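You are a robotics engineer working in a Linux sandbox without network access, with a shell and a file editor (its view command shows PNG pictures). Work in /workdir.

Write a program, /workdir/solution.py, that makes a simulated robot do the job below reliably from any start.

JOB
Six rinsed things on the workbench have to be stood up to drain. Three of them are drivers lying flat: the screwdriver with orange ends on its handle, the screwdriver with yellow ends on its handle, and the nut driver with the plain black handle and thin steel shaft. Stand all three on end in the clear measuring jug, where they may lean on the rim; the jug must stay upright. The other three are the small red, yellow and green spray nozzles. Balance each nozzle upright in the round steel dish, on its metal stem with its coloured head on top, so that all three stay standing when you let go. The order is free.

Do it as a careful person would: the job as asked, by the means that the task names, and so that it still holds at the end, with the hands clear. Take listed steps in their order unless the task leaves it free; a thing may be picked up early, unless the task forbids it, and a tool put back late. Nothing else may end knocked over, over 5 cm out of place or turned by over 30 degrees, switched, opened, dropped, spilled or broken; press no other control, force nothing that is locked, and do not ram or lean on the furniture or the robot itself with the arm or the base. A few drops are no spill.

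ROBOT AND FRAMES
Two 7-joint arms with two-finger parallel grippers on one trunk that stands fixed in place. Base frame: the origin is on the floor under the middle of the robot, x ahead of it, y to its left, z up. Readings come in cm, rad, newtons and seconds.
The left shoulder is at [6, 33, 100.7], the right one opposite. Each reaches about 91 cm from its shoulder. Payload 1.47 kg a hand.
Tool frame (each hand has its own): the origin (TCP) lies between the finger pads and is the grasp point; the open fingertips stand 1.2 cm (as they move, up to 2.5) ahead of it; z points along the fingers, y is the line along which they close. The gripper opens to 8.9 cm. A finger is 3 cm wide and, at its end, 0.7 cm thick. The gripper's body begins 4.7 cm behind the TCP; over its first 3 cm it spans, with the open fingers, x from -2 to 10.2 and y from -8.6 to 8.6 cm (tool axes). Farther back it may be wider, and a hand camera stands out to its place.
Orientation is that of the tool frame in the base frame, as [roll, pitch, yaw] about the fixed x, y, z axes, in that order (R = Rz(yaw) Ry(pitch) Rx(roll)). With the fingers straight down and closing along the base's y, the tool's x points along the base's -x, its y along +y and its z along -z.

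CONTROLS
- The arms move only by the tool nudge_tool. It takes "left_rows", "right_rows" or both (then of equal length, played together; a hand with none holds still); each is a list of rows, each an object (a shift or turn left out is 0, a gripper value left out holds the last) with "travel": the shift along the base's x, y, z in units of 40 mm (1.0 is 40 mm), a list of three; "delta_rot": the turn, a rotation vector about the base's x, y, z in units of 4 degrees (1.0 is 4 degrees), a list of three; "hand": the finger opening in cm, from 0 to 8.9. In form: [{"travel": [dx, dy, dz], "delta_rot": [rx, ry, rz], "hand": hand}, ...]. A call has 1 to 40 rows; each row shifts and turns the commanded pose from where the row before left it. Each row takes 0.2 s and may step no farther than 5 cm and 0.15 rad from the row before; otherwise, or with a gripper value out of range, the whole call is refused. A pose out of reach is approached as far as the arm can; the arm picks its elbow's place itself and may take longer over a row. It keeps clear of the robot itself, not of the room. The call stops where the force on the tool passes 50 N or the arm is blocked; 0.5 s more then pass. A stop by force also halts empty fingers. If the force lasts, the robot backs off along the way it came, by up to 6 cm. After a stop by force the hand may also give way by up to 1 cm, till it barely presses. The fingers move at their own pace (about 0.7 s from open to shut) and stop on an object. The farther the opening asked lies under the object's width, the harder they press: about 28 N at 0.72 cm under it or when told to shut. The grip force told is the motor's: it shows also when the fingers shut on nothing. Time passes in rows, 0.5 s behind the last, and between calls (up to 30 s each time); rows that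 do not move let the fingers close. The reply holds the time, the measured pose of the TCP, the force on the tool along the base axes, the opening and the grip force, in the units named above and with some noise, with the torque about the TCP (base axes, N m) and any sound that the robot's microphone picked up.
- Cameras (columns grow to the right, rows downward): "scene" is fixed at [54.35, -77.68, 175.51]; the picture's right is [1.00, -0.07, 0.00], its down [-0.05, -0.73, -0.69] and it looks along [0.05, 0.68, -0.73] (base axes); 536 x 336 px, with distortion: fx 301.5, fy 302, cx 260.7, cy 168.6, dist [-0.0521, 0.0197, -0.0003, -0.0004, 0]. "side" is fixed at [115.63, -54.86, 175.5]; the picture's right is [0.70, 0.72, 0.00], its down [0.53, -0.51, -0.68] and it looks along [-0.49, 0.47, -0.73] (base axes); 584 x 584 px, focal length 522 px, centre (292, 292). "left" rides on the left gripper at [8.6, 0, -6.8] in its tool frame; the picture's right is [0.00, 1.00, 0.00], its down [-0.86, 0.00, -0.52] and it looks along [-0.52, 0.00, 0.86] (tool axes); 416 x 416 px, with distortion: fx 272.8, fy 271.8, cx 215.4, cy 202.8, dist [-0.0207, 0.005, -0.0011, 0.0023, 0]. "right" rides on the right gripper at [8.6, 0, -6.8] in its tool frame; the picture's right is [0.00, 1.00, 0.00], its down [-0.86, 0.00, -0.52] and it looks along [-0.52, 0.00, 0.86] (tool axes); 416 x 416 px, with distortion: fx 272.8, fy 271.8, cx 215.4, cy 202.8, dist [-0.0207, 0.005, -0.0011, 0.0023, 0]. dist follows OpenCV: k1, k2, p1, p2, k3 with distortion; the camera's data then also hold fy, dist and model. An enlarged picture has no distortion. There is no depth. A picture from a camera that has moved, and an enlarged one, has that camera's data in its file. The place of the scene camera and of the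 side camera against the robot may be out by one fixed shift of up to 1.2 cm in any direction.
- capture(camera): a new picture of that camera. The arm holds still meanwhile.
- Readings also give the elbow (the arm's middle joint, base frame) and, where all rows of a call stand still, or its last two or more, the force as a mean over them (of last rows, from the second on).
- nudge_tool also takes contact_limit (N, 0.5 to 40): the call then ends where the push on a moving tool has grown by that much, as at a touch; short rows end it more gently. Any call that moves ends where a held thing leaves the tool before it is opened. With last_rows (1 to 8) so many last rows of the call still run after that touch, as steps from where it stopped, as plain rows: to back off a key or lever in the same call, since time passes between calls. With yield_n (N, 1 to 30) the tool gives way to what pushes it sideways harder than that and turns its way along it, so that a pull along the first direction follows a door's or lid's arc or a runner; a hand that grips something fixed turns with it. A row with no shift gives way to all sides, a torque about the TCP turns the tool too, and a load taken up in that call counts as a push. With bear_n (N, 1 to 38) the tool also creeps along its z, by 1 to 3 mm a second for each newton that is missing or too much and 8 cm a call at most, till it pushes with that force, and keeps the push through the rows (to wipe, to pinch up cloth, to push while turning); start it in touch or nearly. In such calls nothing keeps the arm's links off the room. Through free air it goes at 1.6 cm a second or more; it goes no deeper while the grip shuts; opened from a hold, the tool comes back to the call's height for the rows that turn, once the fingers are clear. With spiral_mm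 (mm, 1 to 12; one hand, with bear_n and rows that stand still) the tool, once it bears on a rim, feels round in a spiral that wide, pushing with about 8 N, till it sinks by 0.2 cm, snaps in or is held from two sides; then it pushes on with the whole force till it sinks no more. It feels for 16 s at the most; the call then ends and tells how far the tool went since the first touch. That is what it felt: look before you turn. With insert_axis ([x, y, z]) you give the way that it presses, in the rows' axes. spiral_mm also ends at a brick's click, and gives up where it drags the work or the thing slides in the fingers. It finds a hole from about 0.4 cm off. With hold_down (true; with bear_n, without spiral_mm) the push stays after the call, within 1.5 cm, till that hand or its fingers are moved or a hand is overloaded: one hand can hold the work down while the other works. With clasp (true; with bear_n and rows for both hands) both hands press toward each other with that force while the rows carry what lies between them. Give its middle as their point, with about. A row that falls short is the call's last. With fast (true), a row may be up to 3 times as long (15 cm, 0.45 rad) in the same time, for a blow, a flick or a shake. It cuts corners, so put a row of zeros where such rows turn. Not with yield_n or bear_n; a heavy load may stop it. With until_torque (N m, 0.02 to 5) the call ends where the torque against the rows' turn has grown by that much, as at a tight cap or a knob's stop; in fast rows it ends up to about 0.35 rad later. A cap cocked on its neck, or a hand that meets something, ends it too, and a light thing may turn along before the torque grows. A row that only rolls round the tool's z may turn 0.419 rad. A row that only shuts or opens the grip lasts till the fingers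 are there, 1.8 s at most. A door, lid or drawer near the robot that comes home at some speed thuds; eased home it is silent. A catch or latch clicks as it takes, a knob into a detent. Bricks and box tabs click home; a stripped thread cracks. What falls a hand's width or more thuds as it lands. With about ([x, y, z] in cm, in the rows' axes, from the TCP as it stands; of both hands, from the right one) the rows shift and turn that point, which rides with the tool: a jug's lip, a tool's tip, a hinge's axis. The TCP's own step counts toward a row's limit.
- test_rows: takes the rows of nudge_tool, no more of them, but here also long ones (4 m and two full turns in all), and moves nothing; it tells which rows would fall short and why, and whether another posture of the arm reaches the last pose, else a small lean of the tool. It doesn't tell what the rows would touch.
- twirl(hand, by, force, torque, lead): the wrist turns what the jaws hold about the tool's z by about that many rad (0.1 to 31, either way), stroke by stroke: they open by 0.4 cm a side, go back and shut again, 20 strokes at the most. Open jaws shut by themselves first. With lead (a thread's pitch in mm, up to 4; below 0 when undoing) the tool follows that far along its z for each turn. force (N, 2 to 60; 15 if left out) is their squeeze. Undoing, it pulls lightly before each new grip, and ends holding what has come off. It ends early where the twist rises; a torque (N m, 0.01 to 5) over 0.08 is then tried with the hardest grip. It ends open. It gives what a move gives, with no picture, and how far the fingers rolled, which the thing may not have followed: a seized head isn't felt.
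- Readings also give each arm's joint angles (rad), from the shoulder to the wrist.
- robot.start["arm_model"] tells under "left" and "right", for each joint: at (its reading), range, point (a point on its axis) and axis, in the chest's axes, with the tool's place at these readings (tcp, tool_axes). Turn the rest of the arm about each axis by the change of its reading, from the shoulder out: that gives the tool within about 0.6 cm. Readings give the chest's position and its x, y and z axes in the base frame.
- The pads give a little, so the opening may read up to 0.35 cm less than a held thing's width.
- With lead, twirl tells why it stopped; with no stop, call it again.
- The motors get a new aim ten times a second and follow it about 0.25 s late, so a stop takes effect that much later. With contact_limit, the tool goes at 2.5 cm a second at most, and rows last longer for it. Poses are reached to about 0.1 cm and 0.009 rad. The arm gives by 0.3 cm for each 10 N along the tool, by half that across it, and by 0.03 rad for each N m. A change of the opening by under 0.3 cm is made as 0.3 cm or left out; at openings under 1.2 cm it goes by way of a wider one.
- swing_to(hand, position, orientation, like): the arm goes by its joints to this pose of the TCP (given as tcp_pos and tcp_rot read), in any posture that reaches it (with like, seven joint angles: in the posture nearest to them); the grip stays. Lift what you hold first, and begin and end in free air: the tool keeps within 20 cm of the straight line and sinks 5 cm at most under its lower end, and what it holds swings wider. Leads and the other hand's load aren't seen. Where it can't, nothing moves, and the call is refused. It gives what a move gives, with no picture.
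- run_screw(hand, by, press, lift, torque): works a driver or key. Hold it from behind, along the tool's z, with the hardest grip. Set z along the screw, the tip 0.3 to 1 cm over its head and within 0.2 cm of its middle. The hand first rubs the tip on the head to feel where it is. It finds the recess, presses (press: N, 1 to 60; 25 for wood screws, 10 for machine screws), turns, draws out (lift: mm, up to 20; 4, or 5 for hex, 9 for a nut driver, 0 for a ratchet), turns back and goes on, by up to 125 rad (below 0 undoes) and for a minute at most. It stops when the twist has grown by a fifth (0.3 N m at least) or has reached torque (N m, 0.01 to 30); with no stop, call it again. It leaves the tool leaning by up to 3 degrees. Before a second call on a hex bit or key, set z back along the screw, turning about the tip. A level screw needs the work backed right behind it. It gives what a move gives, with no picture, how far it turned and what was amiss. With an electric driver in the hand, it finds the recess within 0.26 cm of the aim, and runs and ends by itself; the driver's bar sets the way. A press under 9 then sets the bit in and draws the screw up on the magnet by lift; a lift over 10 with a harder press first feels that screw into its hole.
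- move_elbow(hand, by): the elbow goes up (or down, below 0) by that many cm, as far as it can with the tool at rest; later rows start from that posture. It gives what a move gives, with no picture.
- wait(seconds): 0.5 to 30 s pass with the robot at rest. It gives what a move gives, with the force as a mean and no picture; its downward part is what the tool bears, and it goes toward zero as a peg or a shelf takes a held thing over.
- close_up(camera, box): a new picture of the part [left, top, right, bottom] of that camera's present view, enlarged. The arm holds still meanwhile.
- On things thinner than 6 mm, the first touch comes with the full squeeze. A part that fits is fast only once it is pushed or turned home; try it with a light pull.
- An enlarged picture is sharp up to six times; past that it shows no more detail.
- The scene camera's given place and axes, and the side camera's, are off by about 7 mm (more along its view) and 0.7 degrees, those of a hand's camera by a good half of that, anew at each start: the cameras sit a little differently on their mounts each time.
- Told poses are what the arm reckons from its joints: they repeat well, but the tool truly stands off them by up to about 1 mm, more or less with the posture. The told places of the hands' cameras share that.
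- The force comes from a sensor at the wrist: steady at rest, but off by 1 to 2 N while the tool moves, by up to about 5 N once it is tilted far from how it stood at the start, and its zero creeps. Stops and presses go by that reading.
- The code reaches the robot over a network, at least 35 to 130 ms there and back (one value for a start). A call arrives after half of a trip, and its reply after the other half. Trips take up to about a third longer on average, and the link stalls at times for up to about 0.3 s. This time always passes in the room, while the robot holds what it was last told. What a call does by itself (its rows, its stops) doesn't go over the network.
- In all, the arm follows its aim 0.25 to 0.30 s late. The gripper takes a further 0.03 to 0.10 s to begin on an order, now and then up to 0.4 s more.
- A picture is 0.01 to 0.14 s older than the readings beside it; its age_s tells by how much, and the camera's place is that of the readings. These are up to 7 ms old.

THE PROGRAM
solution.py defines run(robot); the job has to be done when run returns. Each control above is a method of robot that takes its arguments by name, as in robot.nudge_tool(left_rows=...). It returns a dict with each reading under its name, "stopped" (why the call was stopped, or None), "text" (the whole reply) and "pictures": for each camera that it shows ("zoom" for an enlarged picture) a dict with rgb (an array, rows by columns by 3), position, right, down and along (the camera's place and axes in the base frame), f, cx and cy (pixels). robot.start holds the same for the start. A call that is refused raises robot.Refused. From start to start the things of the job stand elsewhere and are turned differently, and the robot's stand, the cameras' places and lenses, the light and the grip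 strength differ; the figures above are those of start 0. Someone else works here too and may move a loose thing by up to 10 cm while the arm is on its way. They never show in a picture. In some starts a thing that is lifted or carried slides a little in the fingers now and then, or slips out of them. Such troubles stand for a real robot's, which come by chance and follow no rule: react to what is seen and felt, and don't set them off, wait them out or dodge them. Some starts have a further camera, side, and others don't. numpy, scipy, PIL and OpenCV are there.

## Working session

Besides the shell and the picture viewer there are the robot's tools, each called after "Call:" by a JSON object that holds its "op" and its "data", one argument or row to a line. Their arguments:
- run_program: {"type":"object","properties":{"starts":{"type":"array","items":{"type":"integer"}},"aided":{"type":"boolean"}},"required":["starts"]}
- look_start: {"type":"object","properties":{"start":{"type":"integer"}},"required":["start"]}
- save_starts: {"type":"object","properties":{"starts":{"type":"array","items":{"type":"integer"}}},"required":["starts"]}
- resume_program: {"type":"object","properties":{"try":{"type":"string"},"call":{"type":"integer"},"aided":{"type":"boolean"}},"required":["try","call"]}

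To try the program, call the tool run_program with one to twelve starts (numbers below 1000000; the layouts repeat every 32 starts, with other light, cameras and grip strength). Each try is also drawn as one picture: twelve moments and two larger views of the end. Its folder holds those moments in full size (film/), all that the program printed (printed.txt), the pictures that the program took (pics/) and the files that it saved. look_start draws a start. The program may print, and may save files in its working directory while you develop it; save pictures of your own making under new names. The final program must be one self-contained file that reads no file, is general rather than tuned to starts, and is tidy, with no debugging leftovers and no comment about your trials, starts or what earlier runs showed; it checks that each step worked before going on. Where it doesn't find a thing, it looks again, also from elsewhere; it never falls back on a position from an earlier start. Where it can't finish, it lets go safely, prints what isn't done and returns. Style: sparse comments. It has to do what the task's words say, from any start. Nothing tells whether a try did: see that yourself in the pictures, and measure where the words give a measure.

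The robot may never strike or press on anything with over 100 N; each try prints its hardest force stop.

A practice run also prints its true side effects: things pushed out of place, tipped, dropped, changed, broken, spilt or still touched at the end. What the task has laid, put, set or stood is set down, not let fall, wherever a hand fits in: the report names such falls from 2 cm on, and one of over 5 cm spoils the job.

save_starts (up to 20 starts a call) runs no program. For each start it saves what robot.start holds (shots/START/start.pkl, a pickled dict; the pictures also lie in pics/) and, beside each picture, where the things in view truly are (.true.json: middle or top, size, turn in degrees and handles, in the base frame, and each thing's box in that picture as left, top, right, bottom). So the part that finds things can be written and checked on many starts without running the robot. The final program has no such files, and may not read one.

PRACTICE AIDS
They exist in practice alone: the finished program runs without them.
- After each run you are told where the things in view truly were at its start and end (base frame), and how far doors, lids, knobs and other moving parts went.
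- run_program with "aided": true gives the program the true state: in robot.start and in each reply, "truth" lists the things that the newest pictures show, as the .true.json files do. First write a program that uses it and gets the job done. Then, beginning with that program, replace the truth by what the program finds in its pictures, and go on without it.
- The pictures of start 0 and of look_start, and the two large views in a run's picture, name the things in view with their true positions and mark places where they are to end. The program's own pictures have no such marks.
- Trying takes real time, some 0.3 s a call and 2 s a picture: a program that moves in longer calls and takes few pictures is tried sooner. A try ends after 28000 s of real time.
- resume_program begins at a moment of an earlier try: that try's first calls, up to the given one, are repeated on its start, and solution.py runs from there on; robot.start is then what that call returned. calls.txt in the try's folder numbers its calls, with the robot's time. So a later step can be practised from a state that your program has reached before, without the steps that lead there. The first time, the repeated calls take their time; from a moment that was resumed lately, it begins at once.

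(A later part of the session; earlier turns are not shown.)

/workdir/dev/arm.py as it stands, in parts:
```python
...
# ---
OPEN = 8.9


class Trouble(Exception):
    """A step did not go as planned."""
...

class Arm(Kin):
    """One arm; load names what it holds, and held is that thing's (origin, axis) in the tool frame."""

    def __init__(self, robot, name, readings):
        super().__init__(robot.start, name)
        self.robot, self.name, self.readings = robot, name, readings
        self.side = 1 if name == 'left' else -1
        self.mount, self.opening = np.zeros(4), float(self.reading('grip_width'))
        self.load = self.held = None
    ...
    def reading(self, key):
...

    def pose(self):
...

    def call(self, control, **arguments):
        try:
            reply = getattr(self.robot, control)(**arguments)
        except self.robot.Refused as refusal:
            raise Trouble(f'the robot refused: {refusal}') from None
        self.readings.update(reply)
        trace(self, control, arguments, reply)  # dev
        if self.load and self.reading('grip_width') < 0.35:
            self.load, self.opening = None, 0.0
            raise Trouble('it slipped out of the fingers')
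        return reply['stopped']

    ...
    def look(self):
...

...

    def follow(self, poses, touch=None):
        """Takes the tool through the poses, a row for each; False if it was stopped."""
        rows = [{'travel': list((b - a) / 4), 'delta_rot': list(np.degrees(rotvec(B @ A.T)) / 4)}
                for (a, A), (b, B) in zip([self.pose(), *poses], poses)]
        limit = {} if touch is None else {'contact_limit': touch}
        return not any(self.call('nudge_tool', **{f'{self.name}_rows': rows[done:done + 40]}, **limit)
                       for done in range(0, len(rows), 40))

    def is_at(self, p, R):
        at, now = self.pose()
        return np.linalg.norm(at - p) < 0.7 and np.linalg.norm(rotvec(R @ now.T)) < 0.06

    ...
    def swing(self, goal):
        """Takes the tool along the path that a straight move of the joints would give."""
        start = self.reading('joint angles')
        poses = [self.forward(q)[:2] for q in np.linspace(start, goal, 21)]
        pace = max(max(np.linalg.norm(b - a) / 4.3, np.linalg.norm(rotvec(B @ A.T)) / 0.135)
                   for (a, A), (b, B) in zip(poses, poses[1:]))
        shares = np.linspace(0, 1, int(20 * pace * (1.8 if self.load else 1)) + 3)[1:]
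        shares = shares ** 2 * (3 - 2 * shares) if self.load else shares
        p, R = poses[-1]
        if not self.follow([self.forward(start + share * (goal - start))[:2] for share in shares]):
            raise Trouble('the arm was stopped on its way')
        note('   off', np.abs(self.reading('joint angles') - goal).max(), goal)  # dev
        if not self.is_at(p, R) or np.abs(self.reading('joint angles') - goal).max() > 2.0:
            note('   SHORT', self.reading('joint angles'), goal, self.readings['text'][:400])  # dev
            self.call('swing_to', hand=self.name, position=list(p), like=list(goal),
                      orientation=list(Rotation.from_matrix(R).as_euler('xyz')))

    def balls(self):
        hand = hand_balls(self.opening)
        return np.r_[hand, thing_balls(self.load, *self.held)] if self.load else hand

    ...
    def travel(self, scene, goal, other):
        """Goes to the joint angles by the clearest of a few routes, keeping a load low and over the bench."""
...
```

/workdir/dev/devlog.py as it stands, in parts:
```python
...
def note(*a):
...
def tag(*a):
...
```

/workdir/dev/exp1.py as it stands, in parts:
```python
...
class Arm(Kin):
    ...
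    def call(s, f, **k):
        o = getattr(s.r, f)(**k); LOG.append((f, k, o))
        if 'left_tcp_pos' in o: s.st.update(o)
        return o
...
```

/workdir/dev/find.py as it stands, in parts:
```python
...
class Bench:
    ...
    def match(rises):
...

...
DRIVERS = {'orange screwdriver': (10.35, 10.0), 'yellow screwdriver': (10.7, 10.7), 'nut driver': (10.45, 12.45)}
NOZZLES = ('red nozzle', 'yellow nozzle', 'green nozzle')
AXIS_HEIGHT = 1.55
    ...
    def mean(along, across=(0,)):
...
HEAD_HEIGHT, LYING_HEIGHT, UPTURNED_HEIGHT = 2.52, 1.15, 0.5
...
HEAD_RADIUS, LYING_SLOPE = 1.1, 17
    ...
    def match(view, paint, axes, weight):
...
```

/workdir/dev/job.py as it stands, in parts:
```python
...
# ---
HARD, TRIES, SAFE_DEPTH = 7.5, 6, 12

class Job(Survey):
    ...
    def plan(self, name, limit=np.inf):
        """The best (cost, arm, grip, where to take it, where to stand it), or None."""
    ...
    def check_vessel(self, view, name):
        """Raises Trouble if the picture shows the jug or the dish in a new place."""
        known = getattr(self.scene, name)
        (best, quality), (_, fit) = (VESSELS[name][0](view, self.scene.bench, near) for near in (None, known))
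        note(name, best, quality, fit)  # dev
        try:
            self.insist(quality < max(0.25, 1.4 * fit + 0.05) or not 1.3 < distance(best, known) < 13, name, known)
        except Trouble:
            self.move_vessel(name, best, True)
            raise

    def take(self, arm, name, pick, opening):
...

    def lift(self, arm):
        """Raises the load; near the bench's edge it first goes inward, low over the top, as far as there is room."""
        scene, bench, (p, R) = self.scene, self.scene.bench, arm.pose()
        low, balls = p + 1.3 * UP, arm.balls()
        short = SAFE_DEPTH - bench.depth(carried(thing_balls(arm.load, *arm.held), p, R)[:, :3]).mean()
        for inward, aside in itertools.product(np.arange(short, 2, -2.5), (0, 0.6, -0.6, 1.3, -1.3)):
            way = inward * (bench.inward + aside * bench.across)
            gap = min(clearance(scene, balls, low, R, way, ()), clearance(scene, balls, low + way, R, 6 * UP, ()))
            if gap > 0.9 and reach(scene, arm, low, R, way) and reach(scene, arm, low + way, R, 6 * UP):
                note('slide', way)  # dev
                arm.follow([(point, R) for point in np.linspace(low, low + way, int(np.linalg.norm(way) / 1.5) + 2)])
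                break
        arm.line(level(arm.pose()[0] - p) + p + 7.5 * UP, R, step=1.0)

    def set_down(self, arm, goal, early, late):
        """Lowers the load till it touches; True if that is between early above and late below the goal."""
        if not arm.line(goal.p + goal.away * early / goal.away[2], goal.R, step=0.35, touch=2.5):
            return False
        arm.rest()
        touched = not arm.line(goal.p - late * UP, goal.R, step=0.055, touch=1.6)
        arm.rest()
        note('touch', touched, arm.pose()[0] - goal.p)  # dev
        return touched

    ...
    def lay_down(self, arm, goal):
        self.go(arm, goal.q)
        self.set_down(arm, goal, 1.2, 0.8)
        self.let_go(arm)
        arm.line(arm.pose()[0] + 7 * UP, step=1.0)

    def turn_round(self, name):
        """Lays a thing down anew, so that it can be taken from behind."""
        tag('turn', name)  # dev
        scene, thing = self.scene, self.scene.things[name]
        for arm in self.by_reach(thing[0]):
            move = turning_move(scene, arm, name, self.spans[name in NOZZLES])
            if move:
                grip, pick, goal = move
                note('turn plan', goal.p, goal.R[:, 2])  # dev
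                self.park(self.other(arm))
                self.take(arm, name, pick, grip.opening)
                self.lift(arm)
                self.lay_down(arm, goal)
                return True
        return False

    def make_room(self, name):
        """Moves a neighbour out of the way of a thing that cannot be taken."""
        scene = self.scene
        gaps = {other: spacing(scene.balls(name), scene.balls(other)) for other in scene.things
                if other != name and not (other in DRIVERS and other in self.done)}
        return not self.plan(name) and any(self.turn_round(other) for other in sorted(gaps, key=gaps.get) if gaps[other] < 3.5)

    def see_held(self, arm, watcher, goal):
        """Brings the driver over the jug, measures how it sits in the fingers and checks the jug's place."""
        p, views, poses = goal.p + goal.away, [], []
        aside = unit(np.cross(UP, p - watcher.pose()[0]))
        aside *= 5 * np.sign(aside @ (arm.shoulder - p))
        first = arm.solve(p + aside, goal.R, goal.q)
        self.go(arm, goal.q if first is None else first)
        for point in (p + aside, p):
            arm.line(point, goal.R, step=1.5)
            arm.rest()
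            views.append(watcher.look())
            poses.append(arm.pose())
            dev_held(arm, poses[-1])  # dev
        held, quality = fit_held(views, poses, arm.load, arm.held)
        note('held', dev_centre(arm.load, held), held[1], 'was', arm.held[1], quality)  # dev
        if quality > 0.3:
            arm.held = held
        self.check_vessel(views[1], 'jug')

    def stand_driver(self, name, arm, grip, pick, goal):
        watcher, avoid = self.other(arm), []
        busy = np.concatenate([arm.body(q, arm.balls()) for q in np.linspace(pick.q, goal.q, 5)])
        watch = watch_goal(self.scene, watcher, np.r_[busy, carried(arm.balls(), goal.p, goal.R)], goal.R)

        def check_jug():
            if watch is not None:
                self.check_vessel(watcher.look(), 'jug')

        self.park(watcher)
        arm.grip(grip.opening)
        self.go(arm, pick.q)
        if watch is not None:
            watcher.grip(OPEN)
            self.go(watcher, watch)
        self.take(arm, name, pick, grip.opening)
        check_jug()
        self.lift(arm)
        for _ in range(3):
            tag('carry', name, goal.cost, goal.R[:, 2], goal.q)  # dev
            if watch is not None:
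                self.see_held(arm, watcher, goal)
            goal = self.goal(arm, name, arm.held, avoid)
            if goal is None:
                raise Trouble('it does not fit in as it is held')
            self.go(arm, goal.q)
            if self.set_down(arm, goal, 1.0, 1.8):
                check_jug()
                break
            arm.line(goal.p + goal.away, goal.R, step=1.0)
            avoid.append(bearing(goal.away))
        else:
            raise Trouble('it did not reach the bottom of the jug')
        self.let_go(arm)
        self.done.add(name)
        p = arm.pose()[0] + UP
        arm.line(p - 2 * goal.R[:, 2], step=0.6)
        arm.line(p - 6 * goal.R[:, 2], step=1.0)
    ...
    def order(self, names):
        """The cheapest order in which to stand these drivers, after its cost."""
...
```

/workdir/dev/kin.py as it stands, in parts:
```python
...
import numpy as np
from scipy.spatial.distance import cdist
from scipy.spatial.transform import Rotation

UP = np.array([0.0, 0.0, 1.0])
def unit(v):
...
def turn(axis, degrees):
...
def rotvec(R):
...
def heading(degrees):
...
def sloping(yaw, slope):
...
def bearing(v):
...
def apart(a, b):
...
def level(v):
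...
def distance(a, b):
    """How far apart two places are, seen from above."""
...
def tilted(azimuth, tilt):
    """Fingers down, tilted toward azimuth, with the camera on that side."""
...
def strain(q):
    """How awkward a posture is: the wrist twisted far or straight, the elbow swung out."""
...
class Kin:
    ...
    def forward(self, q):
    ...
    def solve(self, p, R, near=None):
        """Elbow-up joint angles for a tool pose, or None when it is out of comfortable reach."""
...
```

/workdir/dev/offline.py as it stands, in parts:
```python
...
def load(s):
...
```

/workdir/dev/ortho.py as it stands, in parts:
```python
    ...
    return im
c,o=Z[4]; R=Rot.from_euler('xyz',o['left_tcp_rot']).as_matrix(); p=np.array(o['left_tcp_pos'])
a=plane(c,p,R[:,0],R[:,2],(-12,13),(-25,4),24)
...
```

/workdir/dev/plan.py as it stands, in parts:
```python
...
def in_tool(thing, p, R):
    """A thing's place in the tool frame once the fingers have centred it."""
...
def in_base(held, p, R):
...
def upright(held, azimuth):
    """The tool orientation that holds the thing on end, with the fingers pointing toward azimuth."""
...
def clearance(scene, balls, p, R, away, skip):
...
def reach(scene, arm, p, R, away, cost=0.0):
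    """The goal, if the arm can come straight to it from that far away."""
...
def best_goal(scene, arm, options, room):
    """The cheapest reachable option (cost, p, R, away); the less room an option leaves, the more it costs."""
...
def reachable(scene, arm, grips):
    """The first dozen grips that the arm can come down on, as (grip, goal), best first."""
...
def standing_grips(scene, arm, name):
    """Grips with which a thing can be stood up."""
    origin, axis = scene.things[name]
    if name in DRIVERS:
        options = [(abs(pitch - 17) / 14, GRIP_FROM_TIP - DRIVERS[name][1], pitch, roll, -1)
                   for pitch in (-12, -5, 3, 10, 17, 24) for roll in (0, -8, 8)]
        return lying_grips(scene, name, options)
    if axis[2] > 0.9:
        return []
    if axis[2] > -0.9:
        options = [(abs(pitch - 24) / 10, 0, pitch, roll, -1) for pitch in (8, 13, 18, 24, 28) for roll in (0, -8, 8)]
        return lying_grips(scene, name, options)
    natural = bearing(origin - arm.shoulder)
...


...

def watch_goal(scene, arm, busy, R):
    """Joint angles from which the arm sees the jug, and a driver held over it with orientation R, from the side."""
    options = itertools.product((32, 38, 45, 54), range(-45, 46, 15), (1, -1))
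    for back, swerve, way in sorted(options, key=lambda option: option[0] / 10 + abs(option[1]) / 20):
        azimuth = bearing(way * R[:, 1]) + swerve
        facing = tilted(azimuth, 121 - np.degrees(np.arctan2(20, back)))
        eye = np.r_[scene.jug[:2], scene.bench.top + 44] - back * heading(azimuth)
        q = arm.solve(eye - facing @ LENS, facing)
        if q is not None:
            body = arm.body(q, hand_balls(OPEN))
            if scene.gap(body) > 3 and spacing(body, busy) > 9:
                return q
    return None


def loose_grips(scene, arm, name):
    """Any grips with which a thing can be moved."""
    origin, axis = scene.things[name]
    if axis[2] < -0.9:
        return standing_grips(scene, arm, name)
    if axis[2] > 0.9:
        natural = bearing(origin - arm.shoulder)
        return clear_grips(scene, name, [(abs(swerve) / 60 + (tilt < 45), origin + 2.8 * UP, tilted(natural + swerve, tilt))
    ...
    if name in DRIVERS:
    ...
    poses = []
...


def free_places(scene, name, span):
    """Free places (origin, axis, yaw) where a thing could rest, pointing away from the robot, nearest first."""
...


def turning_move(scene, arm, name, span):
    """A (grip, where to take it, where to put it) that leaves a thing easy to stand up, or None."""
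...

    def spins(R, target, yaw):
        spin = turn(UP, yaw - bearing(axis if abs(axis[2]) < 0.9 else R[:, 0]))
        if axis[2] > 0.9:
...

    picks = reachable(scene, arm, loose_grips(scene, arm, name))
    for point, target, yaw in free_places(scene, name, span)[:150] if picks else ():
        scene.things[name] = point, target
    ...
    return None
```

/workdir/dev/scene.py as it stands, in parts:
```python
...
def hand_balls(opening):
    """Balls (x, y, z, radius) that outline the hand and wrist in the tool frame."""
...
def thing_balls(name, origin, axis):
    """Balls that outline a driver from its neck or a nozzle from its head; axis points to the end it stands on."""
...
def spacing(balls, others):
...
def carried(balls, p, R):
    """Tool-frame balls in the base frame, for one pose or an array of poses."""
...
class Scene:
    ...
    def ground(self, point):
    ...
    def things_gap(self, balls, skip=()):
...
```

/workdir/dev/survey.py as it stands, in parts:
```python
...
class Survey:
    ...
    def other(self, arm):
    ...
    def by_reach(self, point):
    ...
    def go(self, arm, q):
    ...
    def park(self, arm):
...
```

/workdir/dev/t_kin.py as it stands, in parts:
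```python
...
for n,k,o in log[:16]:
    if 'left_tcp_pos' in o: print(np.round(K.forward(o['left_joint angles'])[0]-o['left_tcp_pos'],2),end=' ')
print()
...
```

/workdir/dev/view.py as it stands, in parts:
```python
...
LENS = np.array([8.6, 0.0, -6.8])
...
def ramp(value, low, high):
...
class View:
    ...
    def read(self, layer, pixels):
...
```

```bash
cd /workdir/dev && cat > /tmp/t_117.py <<'E'
import sys; sys.path.insert(0,'/workdir/dev')
from offline import *
J=load(21); sc=J.scene
for name in J.order(list(DRIVERS))[1]:
    c,a,g,pk,goal=J.plan(name); sc.things[name]=in_base(in_tool(sc.things[name],g.p,g.R),goal.p,goal.R); J.done.add(name)
sc.things['red nozzle']=(np.array([70.3,-14.4,89.92]),-UP); sc.things['yellow nozzle']=(np.array([71.4,-19.2,89.92]),-UP); J.done|={'red nozzle','yellow nozzle'}
name='green nozzle'; sc.things[name]=(np.array([63.3,-30.5,87.15]),sloping(2,17))
print(sc.dish, sc.jug)
for a in J.arms:
    G=standing_grips(sc,a,name); R=reachable(sc,a,G); print(a.name,len(G),[(round(p.cost,1),round(g.cost,1)) for g,p in R])
    for g,p in R[:4]:
        held=in_tool(sc.things[name],g.p,g.R); goal=J.goal(a,name,held); print(held[1],goal and (goal.cost,goal.q))
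a=J.arms[1]; g=standing_grips(sc,a,name)[0]; held=in_tool(sc.things[name],g.p,g.R)
head=np.array([67.0,-17.6,89.92]); nat=bearing(head-a.shoulder)
for sw in range(-120,121,15):
    R=upright(held,nat+sw); p=head-R@held[0]
    r=reach(sc,a,p,R,6*UP)
    print(sw,'%.1f'%clearance(sc,np.r_[hand_balls(3.1),thing_balls(name,*held)[:1]],p,R,6*UP,[name]),r and (round(r.cost,1),r.q))
E
python /tmp/t_117.py
```

```text
[ 69.7 -17. ] [ 61.39   1.75 -14.  ]
left 31 []
right 31 [(np.float64(2.1), np.float64(0.1)), (np.float64(2.4), np.float64(0.6)), (np.float64(2.6), np.float64(0.6)), (np.float64(2.8), np.float64(0.8)), (np.float64(2.8), np.float64(1.1)), (np.float64(2.9), np.float64(1.1)), (np.float64(3.3), np.float64(1.6)), (np.float64(3.3), np.float64(1.3)), (np.float64(3.3), np.float64(1.6)), (np.float64(3.8), np.float64(2.1)), (np.float64(4.1), np.float64(2.1)), (np.float64(4.4), np.float64(2.6))]
[-0.75 -0.    0.66] None
[-0.82 -0.    0.57] None
[-0.75 -0.    0.66] None
[-0.71 -0.    0.71] None
-120 -1.6 None
-105 -4.3 None
-90 -3.5 None
-75 -5.4 None
-60 -2.3 (np.float64(0.1), array([ 0.63,  0.38, -0.14,  1.75, -0.97,  1.  ,  1.85]))
-45 0.0 (np.float64(0.1), array([ 0.56,  0.25, -0.13,  1.95, -1.11,  0.73,  1.77]))
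-30 0.0 (np.float64(0.1), array([ 0.45,  0.18, -0.13,  2.07, -1.26,  0.45,  1.67]))
-15 0.0 (np.float64(0.9), array([ 0.27,  0.16, -0.07,  2.11, -1.39,  0.15,  1.54]))
0 0.2 (np.float64(1.0), array([ 0.25,  0.16, -0.  ,  2.3 ,  0.  , -0.17, -0.  ]))
15 0.0 (np.float64(0.9), array([ 0.23,  0.16,  0.07,  2.11,  1.39,  0.15, -1.54]))
30 0.0 (np.float64(0.1), array([ 0.04,  0.18,  0.13,  2.07,  1.26,  0.45, -1.66]))
45 0.0 (np.float64(0.1), array([-0.07,  0.25,  0.13,  1.95,  1.11,  0.73, -1.77]))
60 0.0 (np.float64(0.1), array([-0.13,  0.38,  0.14,  1.75,  0.97,  1.  , -1.85]))
75 0.0 (np.float64(0.1), array([-0.16,  0.54,  0.14,  1.49,  0.83,  1.27, -1.92]))
90 -0.2 (np.float64(0.2), array([-0.16,  0.76,  0.15,  1.13,  0.71,  1.55, -1.97]))
105 -0.6 None
120 -4.3 None
```

```bash
cd /workdir && cat > solution.py <<'E'
def run(robot):
    for rows in ([{'travel':[1,0,0]}]*3, [{'travel':[3,0,0]}]*8, [{'delta_rot':[0,0,10]}]*12, [{'delta_rot':[0,-5,0]}]*9):
        r = robot.test_rows(right_rows=rows)
        print({k:v for k,v in r.items() if k!='pictures'})
E
grep -rn "test_rows" dev/*.py | head -3
```

```text
(no output)
```

Call:
{"op": "run_program", "data": {
  "starts": [0],
  "aided": true
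}}

```text
start 0: the program ran to its end; ended at 0 s after 4 calls; force stops 0; side effects: none; picture: runs/020_start0/film.png
truly, at the start (base frame, cm): cross screwdriver middle [75.0, 29.0, 87.5], turned 0.0 degrees; measuring jug middle [75.7, 13.7, 93.2], turned 65.0 degrees; flat screwdriver middle [75.0, 35.0, 87.5], turned 0.0 degrees; nut driver middle [65.9, 51.9, 87.5], turned 75.0 degrees; spray nozzle middle [72.4, -36.3, 87.5], turned -29.0 degrees; steel parts dish middle [74.6, -11.0, 88.1], turned 113.0 degrees; spray nozzle middle [80.3, -46.2, 87.5], turned 46.0 degrees; spray nozzle middle [79.4, -36.9, 87.5], turned 22.0 degrees
truly, at the end (base frame, cm): cross screwdriver middle [75.0, 29.0, 87.5], turned 0.0 degrees; measuring jug middle [75.7, 13.7, 93.2], turned 65.0 degrees; flat screwdriver middle [75.0, 35.0, 87.5], turned 0.0 degrees; nut driver middle [65.9, 51.9, 87.5], turned 75.0 degrees; spray nozzle middle [72.4, -36.3, 87.5], turned -29.0 degrees; steel parts dish middle [74.6, -11.0, 88.1], turned 113.0 degrees; spray nozzle middle [80.3, -46.2, 87.5], turned 46.0 degrees; spray nozzle middle [79.4, -36.9, 87.5], turned 22.0 degrees
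tre': [75.0, 29.0, 87.5], 'size': [20.4, 3.4, 3.1], 'yaw': 0.0, 'tilt': 0, 'foot_top_z': [86.0, 89.1], 'handles': [[69.4, 29.0, 87.5]]}, {'name': 'measuring jug', 'centre': [75.7, 13.7, 93.2], 'size': [17.3, 12.0, 14.5], 'yaw': 65.0, 'tilt': 0, 'foot_top_z': [86.0, 100.5], 'handles': [[79.1, 21.0, 94.0]]}, {'name': 'flat screwdriver', 'centre': [75.0, 35.0, 87.5], 'size': [21.4, 3.4, 3.1], 'yaw': 0.0, 'tilt': 0, 'foot_top_z': [86.0, 89.1], 'handles': [[69.0, 35.0, 87.5]]}, {'name': 'nut driver', 'centre': [65.9, 51.9, 87.5], 'size': [22.9, 3.4, 3.0], 'yaw': 75.0, 'tilt': 0, 'foot_top_z': [86.0, 89.0], 'handles': [[64.1, 45.3, 87.5]]}, {'name': 'spray nozzle', 'centre': [72.4, -36.3, 87.5], 'size': [2.2, 2.2, 3.1], 'yaw': -29.0, 'tilt': 0, 'foot_top_z': [86.0, 89.1]}, {'name': 'steel parts dish', 'centre': [74.6, -11.0, 88.1], 'size': [15.0, 14.6, 4.2], 'yaw': 113.0, 'tilt': 0, 'foot_top_z': [86.0, 90.2]}, {'name': 'spray nozzle', 'centre': [80.3, -46.2, 87.5], 'size': [2.2, 2.2, 3.1], 'yaw': 46.0, 'tilt': 0, 'foot_top_z': [86.0, 89.1]}, {'name': 'spray nozzle', 'centre': [79.4, -36.9, 87.5], 'size': [2.2, 2.2, 3.1], 'yaw': 22.0, 'tilt': 0, 'foot_top_z': [86.0, 89.1]}]}
{'stopped': None, 'text': 'every row is in reach', 'every row is in reach': '', 'truth': [{'name': 'cross screwdriver', 'centre': [75.0, 29.0, 87.5], 'size': [20.4, 3.4, 3.1], 'yaw': 0.0, 'tilt': 0, 'foot_top_z': [86.0, 89.1], 'handles': [[69.4, 29.0, 87.5]]}, {'name': 'measuring jug', 'centre': [75.7, 13.7, 93.2], 'size': [17.3, 12.0, 14.5], 'yaw': 65.0, 'tilt': 0, 'foot_top_z': [86.0, 100.5], 'handles': [[79.1, 21.0, 94.0]]}, {'name': 'flat screwdriver', 'centre': [75.0, 35.0, 87.5], 'size': [21.4, 3.4, 3.1], 'yaw': 0.0, 'tilt': 0, 'foot_top_z': [86.0, 89.1], 'handles': [[69.0, 35.0, 87.5]]}, {'name': 'nut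 driver', 'centre': [65.9, 51.9, 87.5], 'size': [22.9, 3.4, 3.0], 'yaw': 75.0, 'tilt': 0, 'foot_top_z': [86.0, 89.0], 'handles': [[64.1, 45.3, 87.5]]}, {'name': 'spray nozzle', 'centre': [72.4, -36.3, 87.5], 'size': [2.2, 2.2, 3.1], 'yaw': -29.0, 'tilt': 0, 'foot_top_z': [86.0, 89.1]}, {'name': 'steel parts dish', 'centre': [74.6, -11.0, 88.1], 'size': [15.0, 14.6, 4.2], 'yaw': 113.0, 'tilt': 0, 'foot_top_z': [86.0, 90.2]}, {'name': 'spray nozzle', 'centre': [80.3, -46.2, 87.5], 'size': [2.2, 2.2, 3.1], 'yaw': 46.0, 'tilt': 0, 'foot_top_z': [86.0, 89.1]}, {'name': 'spray nozzle', 'centre': [79.4, -36.9, 87.5], 'size': [2.2, 2.2, 3.1], 'yaw': 22.0, 'tilt': 0, 'foot_top_z': [86.0, 89.1]}]}
```

```bash
cd /workdir && sed -E "s/'truth'.*//" runs/020_start0/printed.txt | cut -c1-700; cat > /tmp/t_slip.py <<'E'
import re,glob,numpy as np
for f in sorted(glob.glob('runs/01[4-9]*/log.txt')):
    L=open(f).read().split('\n'); out=[]; t0=None
    for l in L:
        m=re.match(r' *([0-9.]+) #\d+ (.*)',l)
        if not m: continue
        t,r=float(m[1]),m[2]
        if r.startswith('== take'): name=r.split()[2][0]+r.split()[3][0]
        if r.startswith('expect'): t0=t
        if t0 and 'left the tool' in r: out.append('%s SLIP@%.0f'%(name,t-t0)); t0=None
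        if t0 and r.startswith('touch'): out.append('%s'%name); t0=None
    if any('SLIP' in o for o in out): print(f[5:17],*out,sep='; ')
E
python /tmp/t_slip.py
```

```text
{'stopped': None, 'text': 'every row is in reach', 'every row is in reach': '', 
{'stopped': None, 'text': 'right hand would fall short: row 2, 3, 4, 5, 6, 7, 8 (row 2: the arm is stretched; short by 7.9 cm and 0.0 rad; no clear posture reaches the last pose from here)', 'right hand would fall short': 'row 2, 3, 4, 5, 6, 7, 8 (row 2: the arm is stretched; short by 7.9 cm and 0.0 rad; no clear posture reaches the last pose from here)', 
{'stopped': None, 'text': "right hand would fall short: row 3, 4, 5, 6, 7, 12 (row 3: the arm would meet the robot's body; short by 0.0 cm and 0.559 rad; another posture of the arm reaches the last pose)", 'right hand would fall short': "row 3, 4, 5, 6, 7, 12 (row 3: the arm would meet the robot's body; short by 0.0 cm and 0.559 rad; another posture of the arm reaches the last pose)", 
{'stopped': None, 'text': 'every row is in reach', 'every row is in reach': '', 
015_start74/; nd; os; ys; rn; yn SLIP@3; gn
015_start81/; os; ys SLIP@2; ys; rn; yn SLIP@10; gn; nd SLIP@2; nd
016_start39/; gn SLIP@5; gn; gn; rn SLIP@4; rn
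017_start41/; yn; gn SLIP@10
018_start105; ys; nd; os; rn; yn SLIP@2; yn; gn SLIP@3; yn
018_start35/; nd; os; ys SLIP@10; ys; rn; yn; yn; gn
019_start107; ys; ys; ys; nd; os SLIP@4; os; rn; yn; gn
019_start109; nd; ys; os; rn SLIP@9; rn SLIP@6; rn SLIP@7; yn; gn SLIP@9; rn; rn
019_start116; ys; nd; os; rn SLIP@10; rn SLIP@12; yn; gn
019_start117; os SLIP@8; os; os; ys; nd; rn; yn; gn SLIP@7; gn; gn; gn SLIP@5; gn; gn; gn; gn; gn; gn; gn; gn; gn; gn; gn; gn; gn SLIP@2
```

```bash
cd /workdir && grep -B2 -A3 "left the tool" runs/019_start116/log.txt | sed -E 's/ F \[.*stopped/ STOP/; s/ F \[.*//' | cut -c1-120; grep -E "^ *78[0-9]\.[0-9] " runs/019_start117/log.txt | sed -E 's/ F \[.*stopped/ STOP/; s/ F \[.*//' | cut -c1-120
```

```text
 445.6 #191    HELD spray nozzle [-0.32 -0.01  1.82] tilt 1
 445.6 #191    off 0.39 [ 0.23  0.67  0.09  1.01  0.3   1.3  -1.16]
 447.3 #192   r nudge [71.21 -6.62 96.82] w 0.0 g 21.2 STOP in row 5 (right hand): the held thing left the tool; the com
 447.3 #192    TRUE spray nozzle [69.8 -7.9 88.3] 162.0 72
 447.3 #192 TROUBLE red nozzle it slipped out of the fingers
 450.3 #193   r nudge [ 71.2   -6.64 104.92] w 0.0 g 21.3
--
 533.4 #239    TRUE spray nozzle [ 70.1 -12.5  88.9] -99.0 0
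 533.4 #239 TROUBLE red nozzle it slipped out of the fingers
 534.0 #240   r nudge [ 69.02 -10.97  96.93] w 0.0 g 22.2 STOP in row 1 (right hand): the held thing left the tool; the 
 534.0 #240 == locate dish
 534.0 #240 route 1 1.5
 536.8 #241   r nudge [ 65.15  -9.27 115.12] w 0.0 g 22.4
 780.5 #361   r wait [ 62.04 -30.44  90.24] w 1.12 g 22.0
 780.5 #361    HELD spray nozzle [-1.25  0.06  2.39] tilt 106
 786.3 #362   r nudge [ 62.06 -30.45  89.11] w 1.12 g 22.0 STOP in row 26 (right hand): the force on the tool changed by
 786.3 #362    HELD spray nozzle [-1.29  0.05  2.37] tilt 106
 787.4 #363   r wait [ 62.06 -30.45  89.11] w 1.12 g 22.0
 787.4 #363    HELD spray nozzle [-1.29  0.05  2.37] tilt 106
 787.4 #363 touch True [ 0.04 -0.07  0.09]
 788.5 #364   r nudge [ 62.07 -30.45  89.11] w 2.09 g 0.1
 788.5 #364    TRUE spray nozzle [ 60.2 -30.4  87.1] -90.0 90
```

```bash
cd /workdir/dev && python - <<'E'
import re
def sub(f,old,new):
    s=open(f).read(); assert old in s,(f,old); open(f,'w').write(s.replace(old,new,1))
def between(f,a,b,new):
    s=open(f).read(); i=s.index(a); j=s.index(b,i) if b else len(s); open(f,'w').write(s[:i]+new+s[j:])
sub('kin.py',"from scipy.spatial.distance import cdist\nfrom scipy.spatial.transform import Rotation\n","from scipy.ndimage import maximum_filter1d\nfrom scipy.spatial.distance import cdist\nfrom scipy.spatial.transform import Rotation, Slerp\n")
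sub('arm.py',"OPEN = 8.9\n","OPEN, SAFE_DEPTH = 8.9, 13\n")
between('arm.py',"    def follow(self","    def is_at",'''    def rows(self, poses):
        return [{'travel': list((b - a) / 4), 'delta_rot': list(np.degrees(rotvec(B @ A.T)) / 4)}
                for (a, A), (b, B) in zip([self.pose(), *poses], poses)]

    def follow(self, poses, touch=None):
        """Takes the tool through the poses, a row for each; False if it was stopped."""
        rows, limit = self.rows(poses), {} if touch is None else {'contact_limit': touch}
        return not any(self.call('nudge_tool', **{f'{self.name}_rows': rows[done:done + 40]}, **limit)
                       for done in range(0, len(rows), 40))

''')
between('arm.py',"        if not self.is_at(p, R) or np.abs(self.reading('joint angles') - goal).max() > 2.0:","    def balls",'''        there = self.is_at(p, R)
        if not there or np.abs(self.reading('joint angles') - goal).max() > 2.0:
            note('   SHORT', there, self.reading('joint angles'), goal)  # dev
            with contextlib.suppress(Refusal) if there else contextlib.nullcontext():
                self.call('swing_to', hand=self.name, position=list(p), like=list(goal),
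                          orientation=list(Rotation.from_matrix(R).as_euler('xyz')))

''')
sub('arm.py',"            raise Trouble(f'the robot refused: {refusal}') from None","            raise Refusal(f'the robot refused: {refusal}') from None")
sub('arm.py','''class Arm(Kin):''','''class Refusal(Trouble):
    """The robot refused a call and did not move."""


class Arm(Kin):''')
s=open('arm.py').read()
s+='''
    def low_paths(self, scene, p, R, goal):
        """Paths (points, turns, pace) for the load to (p, R), as low as there is room; those safest for a slip come first."""
        bench, start, balls, (at, now) = scene.bench, self.reading('joint angles'), self.balls(), self.pose()
        middle, shares = thing_balls(self.load, *self.held)[:, :3].mean(0), np.linspace(0, 1, 25)
        line = level(np.linspace(at + now @ middle, p + R @ middle, len(shares)))
        inward = np.outer((SAFE_DEPTH - bench.depth(line)) * ramp(np.abs(shares - 0.5), 0.5, 0.3), bench.inward)
        heights, paths = bench.top + np.arange(2, 48, 1.25), []
        for pull, stretch in itertools.product((0, 0.5, 1), ((0, 1), (0.1, 0.6), (0.4, 0.9))):
            turns = np.array([self.forward(start + share * (goal - start))[1] for share in ramp(shares, *stretch)])
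            points = level(line + pull * inward - turns @ middle)
            gaps = scene.gap(carried(balls, points[:, None] + np.outer(heights, UP), turns[:, None]))
            blocked = gaps < min(1.5, gaps[[0, -1], -1].min() - 0.1)
            if blocked[:, -1].any():
                continue
            needed = maximum_filter1d(np.max(blocked * heights, 1) + 2, 3)
            needed = np.r_[at[2], np.maximum(needed, heights[0]), p[2]]
            points = np.r_[[at], points, [p]]
            points[:, 2] = np.minimum(np.maximum.accumulate(needed), np.maximum.accumulate(needed[::-1])[::-1])
            turns = Rotation.from_matrix(np.r_[[now], turns, [R]])
            steps = np.maximum(np.linalg.norm(np.diff(points, axis=0), axis=1) / 2.2, (turns[1:] * turns[:-1].inv()).magnitude() / 0.08)
            load = (points + turns.apply(middle))[1:]
            depth, bounce = bench.depth(load), 1.5 + 0.45 * (load[:, 2] - bench.top)
            risk = steps @ (np.exp(-depth / bounce) + np.exp((depth - 2 * SAFE_DEPTH) / bounce) + 0.02)
            paths.append((risk, points, turns, np.cumsum(np.r_[0, steps + 1e-3])))
        return [path[1:] for path in sorted(paths, key=lambda path: path[0])]

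    def can_follow(self, scene, poses, other):
        """Whether the arm reaches all the poses in turn, clear of the scene and of the other arm."""
        q, obstacle = self.reading('joint angles'), other.body(other.reading('joint angles'), other.balls())
        for p, R in poses:
            before, q = q, self.solve(p, R, q)
            if q is None or np.abs(q - before).max() > 0.9:
                return False
            if scene.gap(self.body(q, np.empty((0, 4)))) < 2 or spacing(self.body(q, self.balls()), obstacle) < 4:
                return False
        with contextlib.suppress(self.robot.Refused):
            return 'fall short' not in self.robot.test_rows(**{f'{self.name}_rows': self.rows(poses)})['text']
        return False

    def carry(self, scene, p, R, goal, other):
        """Takes the load to the pose (p, R), which lies near the joint angles of goal."""
        for points, turns, pace in self.low_paths(scene, p, R, goal):
            if self.can_follow(scene, list(zip(points, turns.as_matrix()))[1:], other):
                shares = np.linspace(0, 1, int(pace[-1]) + 4)[1:]
                times = pace[-1] * shares ** 2 * (3 - 2 * shares)
                path = np.array([np.interp(times, pace, part) for part in points.T]).T
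                note('low path', len(path), 'top', points[:, 2].max(), 'depth', scene.bench.depth(points[12]))  # dev
                if not self.follow(list(zip(path, Slerp(pace, turns)(times.clip(0, pace[-1])).as_matrix()))):
                    raise Trouble('the arm was stopped on its way')
                break
        if not self.is_at(p, R):
            note('HIGH PATH')  # dev
            at = self.pose()[0]
            self.line(at + np.clip(scene.bench.top + 12 - at[2], 0, 8) * UP, step=1.0)
            self.travel(scene, goal, other)
            self.line(p, R, step=1.0)
'''
open('arm.py','w').write(s)

# plan
between('plan.py',"def watch_goal","def loose_grips",'''def watch_goal(scene, arm, busy, R):
    """Joint angles from which the arm sees the jug, and a driver held over it with orientation R, from the side."""
    best = np.inf, None
    for back, swerve, way in itertools.product((32, 38, 45, 54), range(-45, 46, 15), (1, -1)):
        azimuth, cost = bearing(way * R[:, 1]) + swerve, back / 10 + abs(swerve) / 20
        facing = tilted(azimuth, 121 - np.degrees(np.arctan2(20, back)))
        eye = np.r_[scene.jug[:2], scene.bench.top + 44] - back * heading(azimuth)
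        q = arm.solve(eye - facing @ LENS, facing) if cost < best[0] else None
        if q is not None:
            body = arm.body(q, hand_balls(OPEN))
            cost += strain(q) + 1.5 * ramp(q[3], 2.2, 2.6)
            if cost < best[0] and scene.gap(body) > 3 and spacing(body, busy) > 9:
                best = cost, q
    return best[1]


''')
sub('plan.py','''    if axis[2] < -0.9:
        return standing_grips(scene, arm, name)
    if axis[2] > 0.9:
        natural''','''    if axis[2] > 0.9:
        natural''')
between('plan.py',"def free_places","def turning_move",'''def free_places(scene, name, span, standing=False):
    """Free places (origin, axis, yaw) where a thing could stand, or lie pointing away from the robot, nearest first."""
    bench, (origin, axis), places = scene.bench, scene.things[name], []
    height, slope = (AXIS_HEIGHT, 0) if name in DRIVERS else (HEAD_HEIGHT, 90) if standing else (LYING_HEIGHT, LYING_SLOPE)
    swerves, depths = [0] if standing else range(-100, 101, 20), range(6, 13 if name in DRIVERS else 17, 2)
    for swerve, depth, across in itertools.product(swerves, depths, np.arange(*span, 3)):
        point, yaw = bench.point(depth, across, height), bearing(bench.inward) + swerve
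        balls = thing_balls(name, point, sloping(yaw, slope))
        inside = bench.depth(balls[:, :3]).min() > 1.8 and np.abs(balls[:, :3] @ bench.across - np.mean(span)).max() < np.ptp(span) / 2
        if inside and scene.ground(point) == bench.top and scene.things_gap(balls, [name]) > 1.5:
            gap = scene.gap(balls[:7] + [0, 0, 1.5, 0], [name])
            if gap > 2.2 and scene.gap(balls + [0, 0, 1.3, 0], [name]) > 0.3:
                cost = distance(point, origin) / 12 + apart(yaw, bearing(axis)) / 150 + 2 * ramp(gap, 5, 2)
                places.append((cost + ramp(depth, 12, 6) * (name in NOZZLES), point, sloping(yaw, slope), yaw))
    return [place[1:] for place in sorted(places, key=lambda place: place[0])]


def standing_move(scene, arm, name, span):
    """A (grip, where to take it, where to put it) that stands a nozzle on a free part of the bench, or None."""
    picks = reachable(scene, arm, standing_grips(scene, arm, name))[:4] if name in NOZZLES else []
    places = [place[0] for place in free_places(scene, name, span, True)[:12]] if picks else []
    for point, (grip, pick) in itertools.product(places, picks):
        held, natural = in_tool(scene.things[name], grip.p, grip.R), bearing(point - arm.shoulder)
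        turns = [(abs(swerve) / 80, upright(held, natural + swerve)) for swerve in range(-75, 76, 15)]
        goal = best_goal(scene, arm, [(cost, point - R @ held[0], R, 7 * UP) for cost, R in turns],
                         lambda p, R, away: clearance(scene, hand_balls(3.1), p, R, away, [name]))
        if goal:
            return grip, pick, goal
    return None


''')
sub('plan.py',"    picks = reachable(scene, arm, loose_grips(scene, arm, name))\n","    picks = reachable(scene, arm, loose_grips(scene, arm, name)) if axis[2] > -0.9 else []\n")
sub('plan.py',"        spin = turn(UP, yaw - bearing(axis if abs(axis[2]) < 0.9 else R[:, 0]))","        spin = turn(UP, yaw - bearing(axis if axis[2] < 0.9 else R[:, 0]))")

# job
between('job.py',"    def lift(self, arm):","    def set_down",'''    def carry(self, arm, goal, away):
        arm.carry(self.scene, goal.p + away, goal.R, goal.q, self.other(arm))

''')
sub('job.py',"HARD, TRIES, SAFE_DEPTH = 7.5, 6, 12","HARD, TRIES = 7.5, 9")
sub('job.py',"        self.go(arm, goal.q)\n        self.set_down(arm, goal, 1.2, 0.8)\n","        self.carry(arm, goal, 2 * UP)\n        self.set_down(arm, goal, 1.2, 0.8)\n")
between('job.py',"    def turn_round","    def make_room",'''    def turn_round(self, name):
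        """Puts a thing down anew, so that it is easier to take."""
        tag('turn', name)  # dev
        scene, thing = self.scene, self.scene.things[name]
        for planner, arm in itertools.product((standing_move, turning_move), self.by_reach(thing[0])):
            move = planner(scene, arm, name, self.spans[name in NOZZLES])
            if move:
                grip, pick, goal = move
                note('turn plan', planner.__name__, goal.p, goal.R[:, 2])  # dev
                self.park(self.other(arm))
                self.take(arm, name, pick, grip.opening)
                self.lay_down(arm, goal)
                return True
        return False

''')
between('job.py',"    def see_held","        for point in (p + aside, p):",'''    def see_held(self, arm, watcher, goal):
        """Brings the driver over the jug, measures how it sits in the fingers and checks the jug's place."""
        p, views, poses = goal.p + goal.away, [], []
        aside = unit(np.cross(UP, p - watcher.pose()[0]))
        aside *= 5 * np.sign(aside @ (arm.shoulder - p))
        self.carry(arm, goal, goal.away + aside * (arm.solve(p + aside, goal.R, goal.q) is not None))
''')
between('job.py',"\n        def check_jug():","        self.park(watcher)","")
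between('job.py',"        check_jug()\n        self.lift(arm)","            arm.line(goal.p + goal.away, goal.R, step=1.0)",'''        if watch is None:
            self.carry(arm, goal, goal.away)
        else:
            self.check_vessel(watcher.look(), 'jug')
        for _ in range(3):
            tag('carry', name, goal.cost, goal.R[:, 2], goal.q)  # dev
            if watch is not None:
                self.see_held(arm, watcher, goal)
            goal = self.goal(arm, name, arm.held, avoid)
            if goal is None:
                raise Trouble('it does not fit in as it is held')
            self.go(arm, goal.q)
            if self.set_down(arm, goal, 1.0, 1.8):
                break
''')
sub('job.py',"        self.lift(arm)\n        tag('carry', name, goal.cost, goal.R[:, 2], goal.q)  # dev\n        self.go(arm, goal.q)\n","        tag('carry', name, goal.cost, goal.R[:, 2], goal.q)  # dev\n        self.carry(arm, goal, 4 * UP)\n")
sub('job.py',"quality < max(0.25, 1.4 * fit + 0.05)","quality < max(0.45, 1.4 * fit + 0.05)")
E
cat > /tmp/t_carry.py <<'E'
import sys; sys.path.insert(0,'/workdir/dev')
from offline import *
class Rb:
    Refused=KeyError
    def test_rows(s,**k): return {'text':'ok'}
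def put(a,q):
    p,R=a.forward(q)[:2]; a.readings[a.name+'_tcp_pos']=p; a.readings[a.name+'_tcp_rot']=Rotation.from_matrix(R).as_euler('xyz'); a.readings[a.name+'_joint angles']=q
for s in map(int,sys.argv[1:]):
    J=load(s); sc=J.scene; out=[]
    for name in [*J.order(list(DRIVERS))[1],*NOZZLES]:
        pl=J.plan(name,HARD)
        if not pl: out.append(name[:3]+' none'); sc.things.pop(name); continue
        c,a,g,pk,goal=pl; w=J.other(a); a.robot=Rb()
        put(w,w.home); away=4*UP
        if name in DRIVERS:
            busy=np.concatenate([a.body(q,a.balls()) for q in np.linspace(pk.q,goal.q,5)])
            q=watch_goal(sc,w,np.r_[busy,carried(a.balls(),goal.p,goal.R)],goal.R)
            if q is not None: put(w,q)
            p=goal.p+goal.away; aside=unit(np.cross(UP,p-w.pose()[0])); aside*=5*np.sign(aside@(a.shoulder-p)); away=goal.away+aside
        put(a,a.solve(g.p,g.R,pk.q)); a.load=name; a.held=in_tool(sc.things.pop(name),g.p,g.R); a.opening=3.36 if name in DRIVERS else 2.12
        t0=time.time(); P=a.low_paths(sc,goal.p+away,goal.R,goal.q)
        k=next((k for k,(pt,tu,pa) in enumerate(P) if a.can_follow(sc,list(zip(pt,tu.as_matrix()))[1:],w)),None)
        if k is None: out.append('%s FAIL/%d'%(name[:3],len(P)))
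        else:
            pt,tu,pa=P[k]; ts=np.linspace(0,pa[-1],120); pp=np.array([np.interp(ts,pa,x) for x in pt.T]).T
            gap=sc.gap(carried(a.balls(),pp,Slerp(pa,tu)(ts).as_matrix()))
            out.append('%s %d n%d z%.0f/%.0f g%.1f'%(name[:3],k,pa[-1],np.median(pt[:,2])-86,pt[:,2].max()-86,gap[10:].min()))
        sc.things[name]=in_base(a.held,goal.p,goal.R); J.done.add(name); a.load=None
    print(s,' | '.join(out),'%.1fs'%(time.time()-t0),flush=True)
E
(python /tmp/t_carry.py $(seq 0 15) > /tmp/c1.txt 2>&1 &  python /tmp/t_carry.py $(seq 16 31) > /tmp/c2.txt 2>&1; wait); cat /tmp/c1.txt /tmp/c2.txt
```

```text
0 yel 0 n57 z19/36 g1.4 | nut 0 n35 z16/43 g2.8 | ora 1 n57 z28/43 g1.7 | red 0 n13 z5/10 g2.1 | yel 0 n21 z8/12 g2.3 | gre 0 n14 z5/10 g2.6 0.9s
1 ora 0 n39 z23/36 g1.9 | nut 0 n55 z20/43 g2.7 | yel 0 n49 z9/43 g3.2 | red 0 n19 z10/10 g2.5 | yel 0 n17 z5/10 g1.7 | gre 0 n14 z5/10 g2.5 1.6s
2 nut 0 n30 z18/37 g2.0 | yel 0 n49 z22/43 g2.3 | ora 0 n44 z36/43 g1.9 | red 0 n15 z5/10 g2.7 | yel 0 n26 z5/10 g2.7 | gre 0 n17 z9/10 g2.0 1.6s
3 nut 0 n36 z15/36 g2.0 | yel 0 n45 z15/43 g2.4 | ora 0 n57 z20/43 g1.7 | red 0 n12 z8/10 g2.3 | yel 0 n16 z10/12 g2.3 | gre 0 n20 z5/10 g2.7 1.4s
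Traceback (most recent call last):
  File "/tmp/t_carry.py", line 20, in <module>
    put(a,a.solve(g.p,g.R,pk.q)); a.load=name; a.held=in_tool(sc.things.pop(name),g.p,g.R); a.opening=3.36 if name in DRIVERS else 2.12
    ~~~^^^^^^^^^^^^^^^^^^^^^^^^^
  File "/tmp/t_carry.py", line 7, in put
    p,R=a.forward(q)[:2]; a.readings[a.name+'_tcp_pos']=p; a.readings[a.name+'_tcp_rot']=Rotation.from_matrix(R).as_euler('xyz'); a.readings[a.name+'_joint angles']=q
        ~~~~~~~~~^^^
  File "/workdir/dev/kin.py", line 88, in forward
    step = cv2.Rodrigues(axes[i] * (q[i] - self.at[i]))[0]
                                    ~^^^
TypeError: 'NoneType' object is not subscriptable
16 yel 0 n38 z22/36 g2.4 | ora 0 n46 z20/43 g2.2 | nut 0 n32 z20/42 g2.3 | red 0 n22 z5/10 g1.9 | yel 0 n19 z5/10 g2.5 | gre 0 n12 z10/10 g1.5 0.9s
17 yel 0 n38 z22/36 g2.5 | nut 0 n34 z16/43 g1.7 | ora 2 n66 z29/43 g2.4 | red 0 n21 z5/10 g2.7 | yel 0 n20 z5/10 g2.7 | gre 0 n10 z10/10 g1.3 1.6s
18 nut 0 n39 z14/36 g2.1 | yel 0 n44 z14/43 g2.5 | ora 2 n57 z25/43 g1.7 | red 0 n13 z9/10 g2.2 | yel 0 n16 z9/10 g1.5 | gre 0 n19 z5/10 g2.4 1.6s
Traceback (most recent call last):
  File "/tmp/t_carry.py", line 20, in <module>
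    put(a,a.solve(g.p,g.R,pk.q)); a.load=name; a.held=in_tool(sc.things.pop(name),g.p,g.R); a.opening=3.36 if name in DRIVERS else 2.12
    ~~~^^^^^^^^^^^^^^^^^^^^^^^^^
  File "/tmp/t_carry.py", line 7, in put
    p,R=a.forward(q)[:2]; a.readings[a.name+'_tcp_pos']=p; a.readings[a.name+'_tcp_rot']=Rotation.from_matrix(R).as_euler('xyz'); a.readings[a.name+'_joint angles']=q
        ~~~~~~~~~^^^
  File "/workdir/dev/kin.py", line 88, in forward
    step = cv2.Rodrigues(axes[i] * (q[i] - self.at[i]))[0]
                                    ~^^^
TypeError: 'NoneType' object is not subscriptable
```

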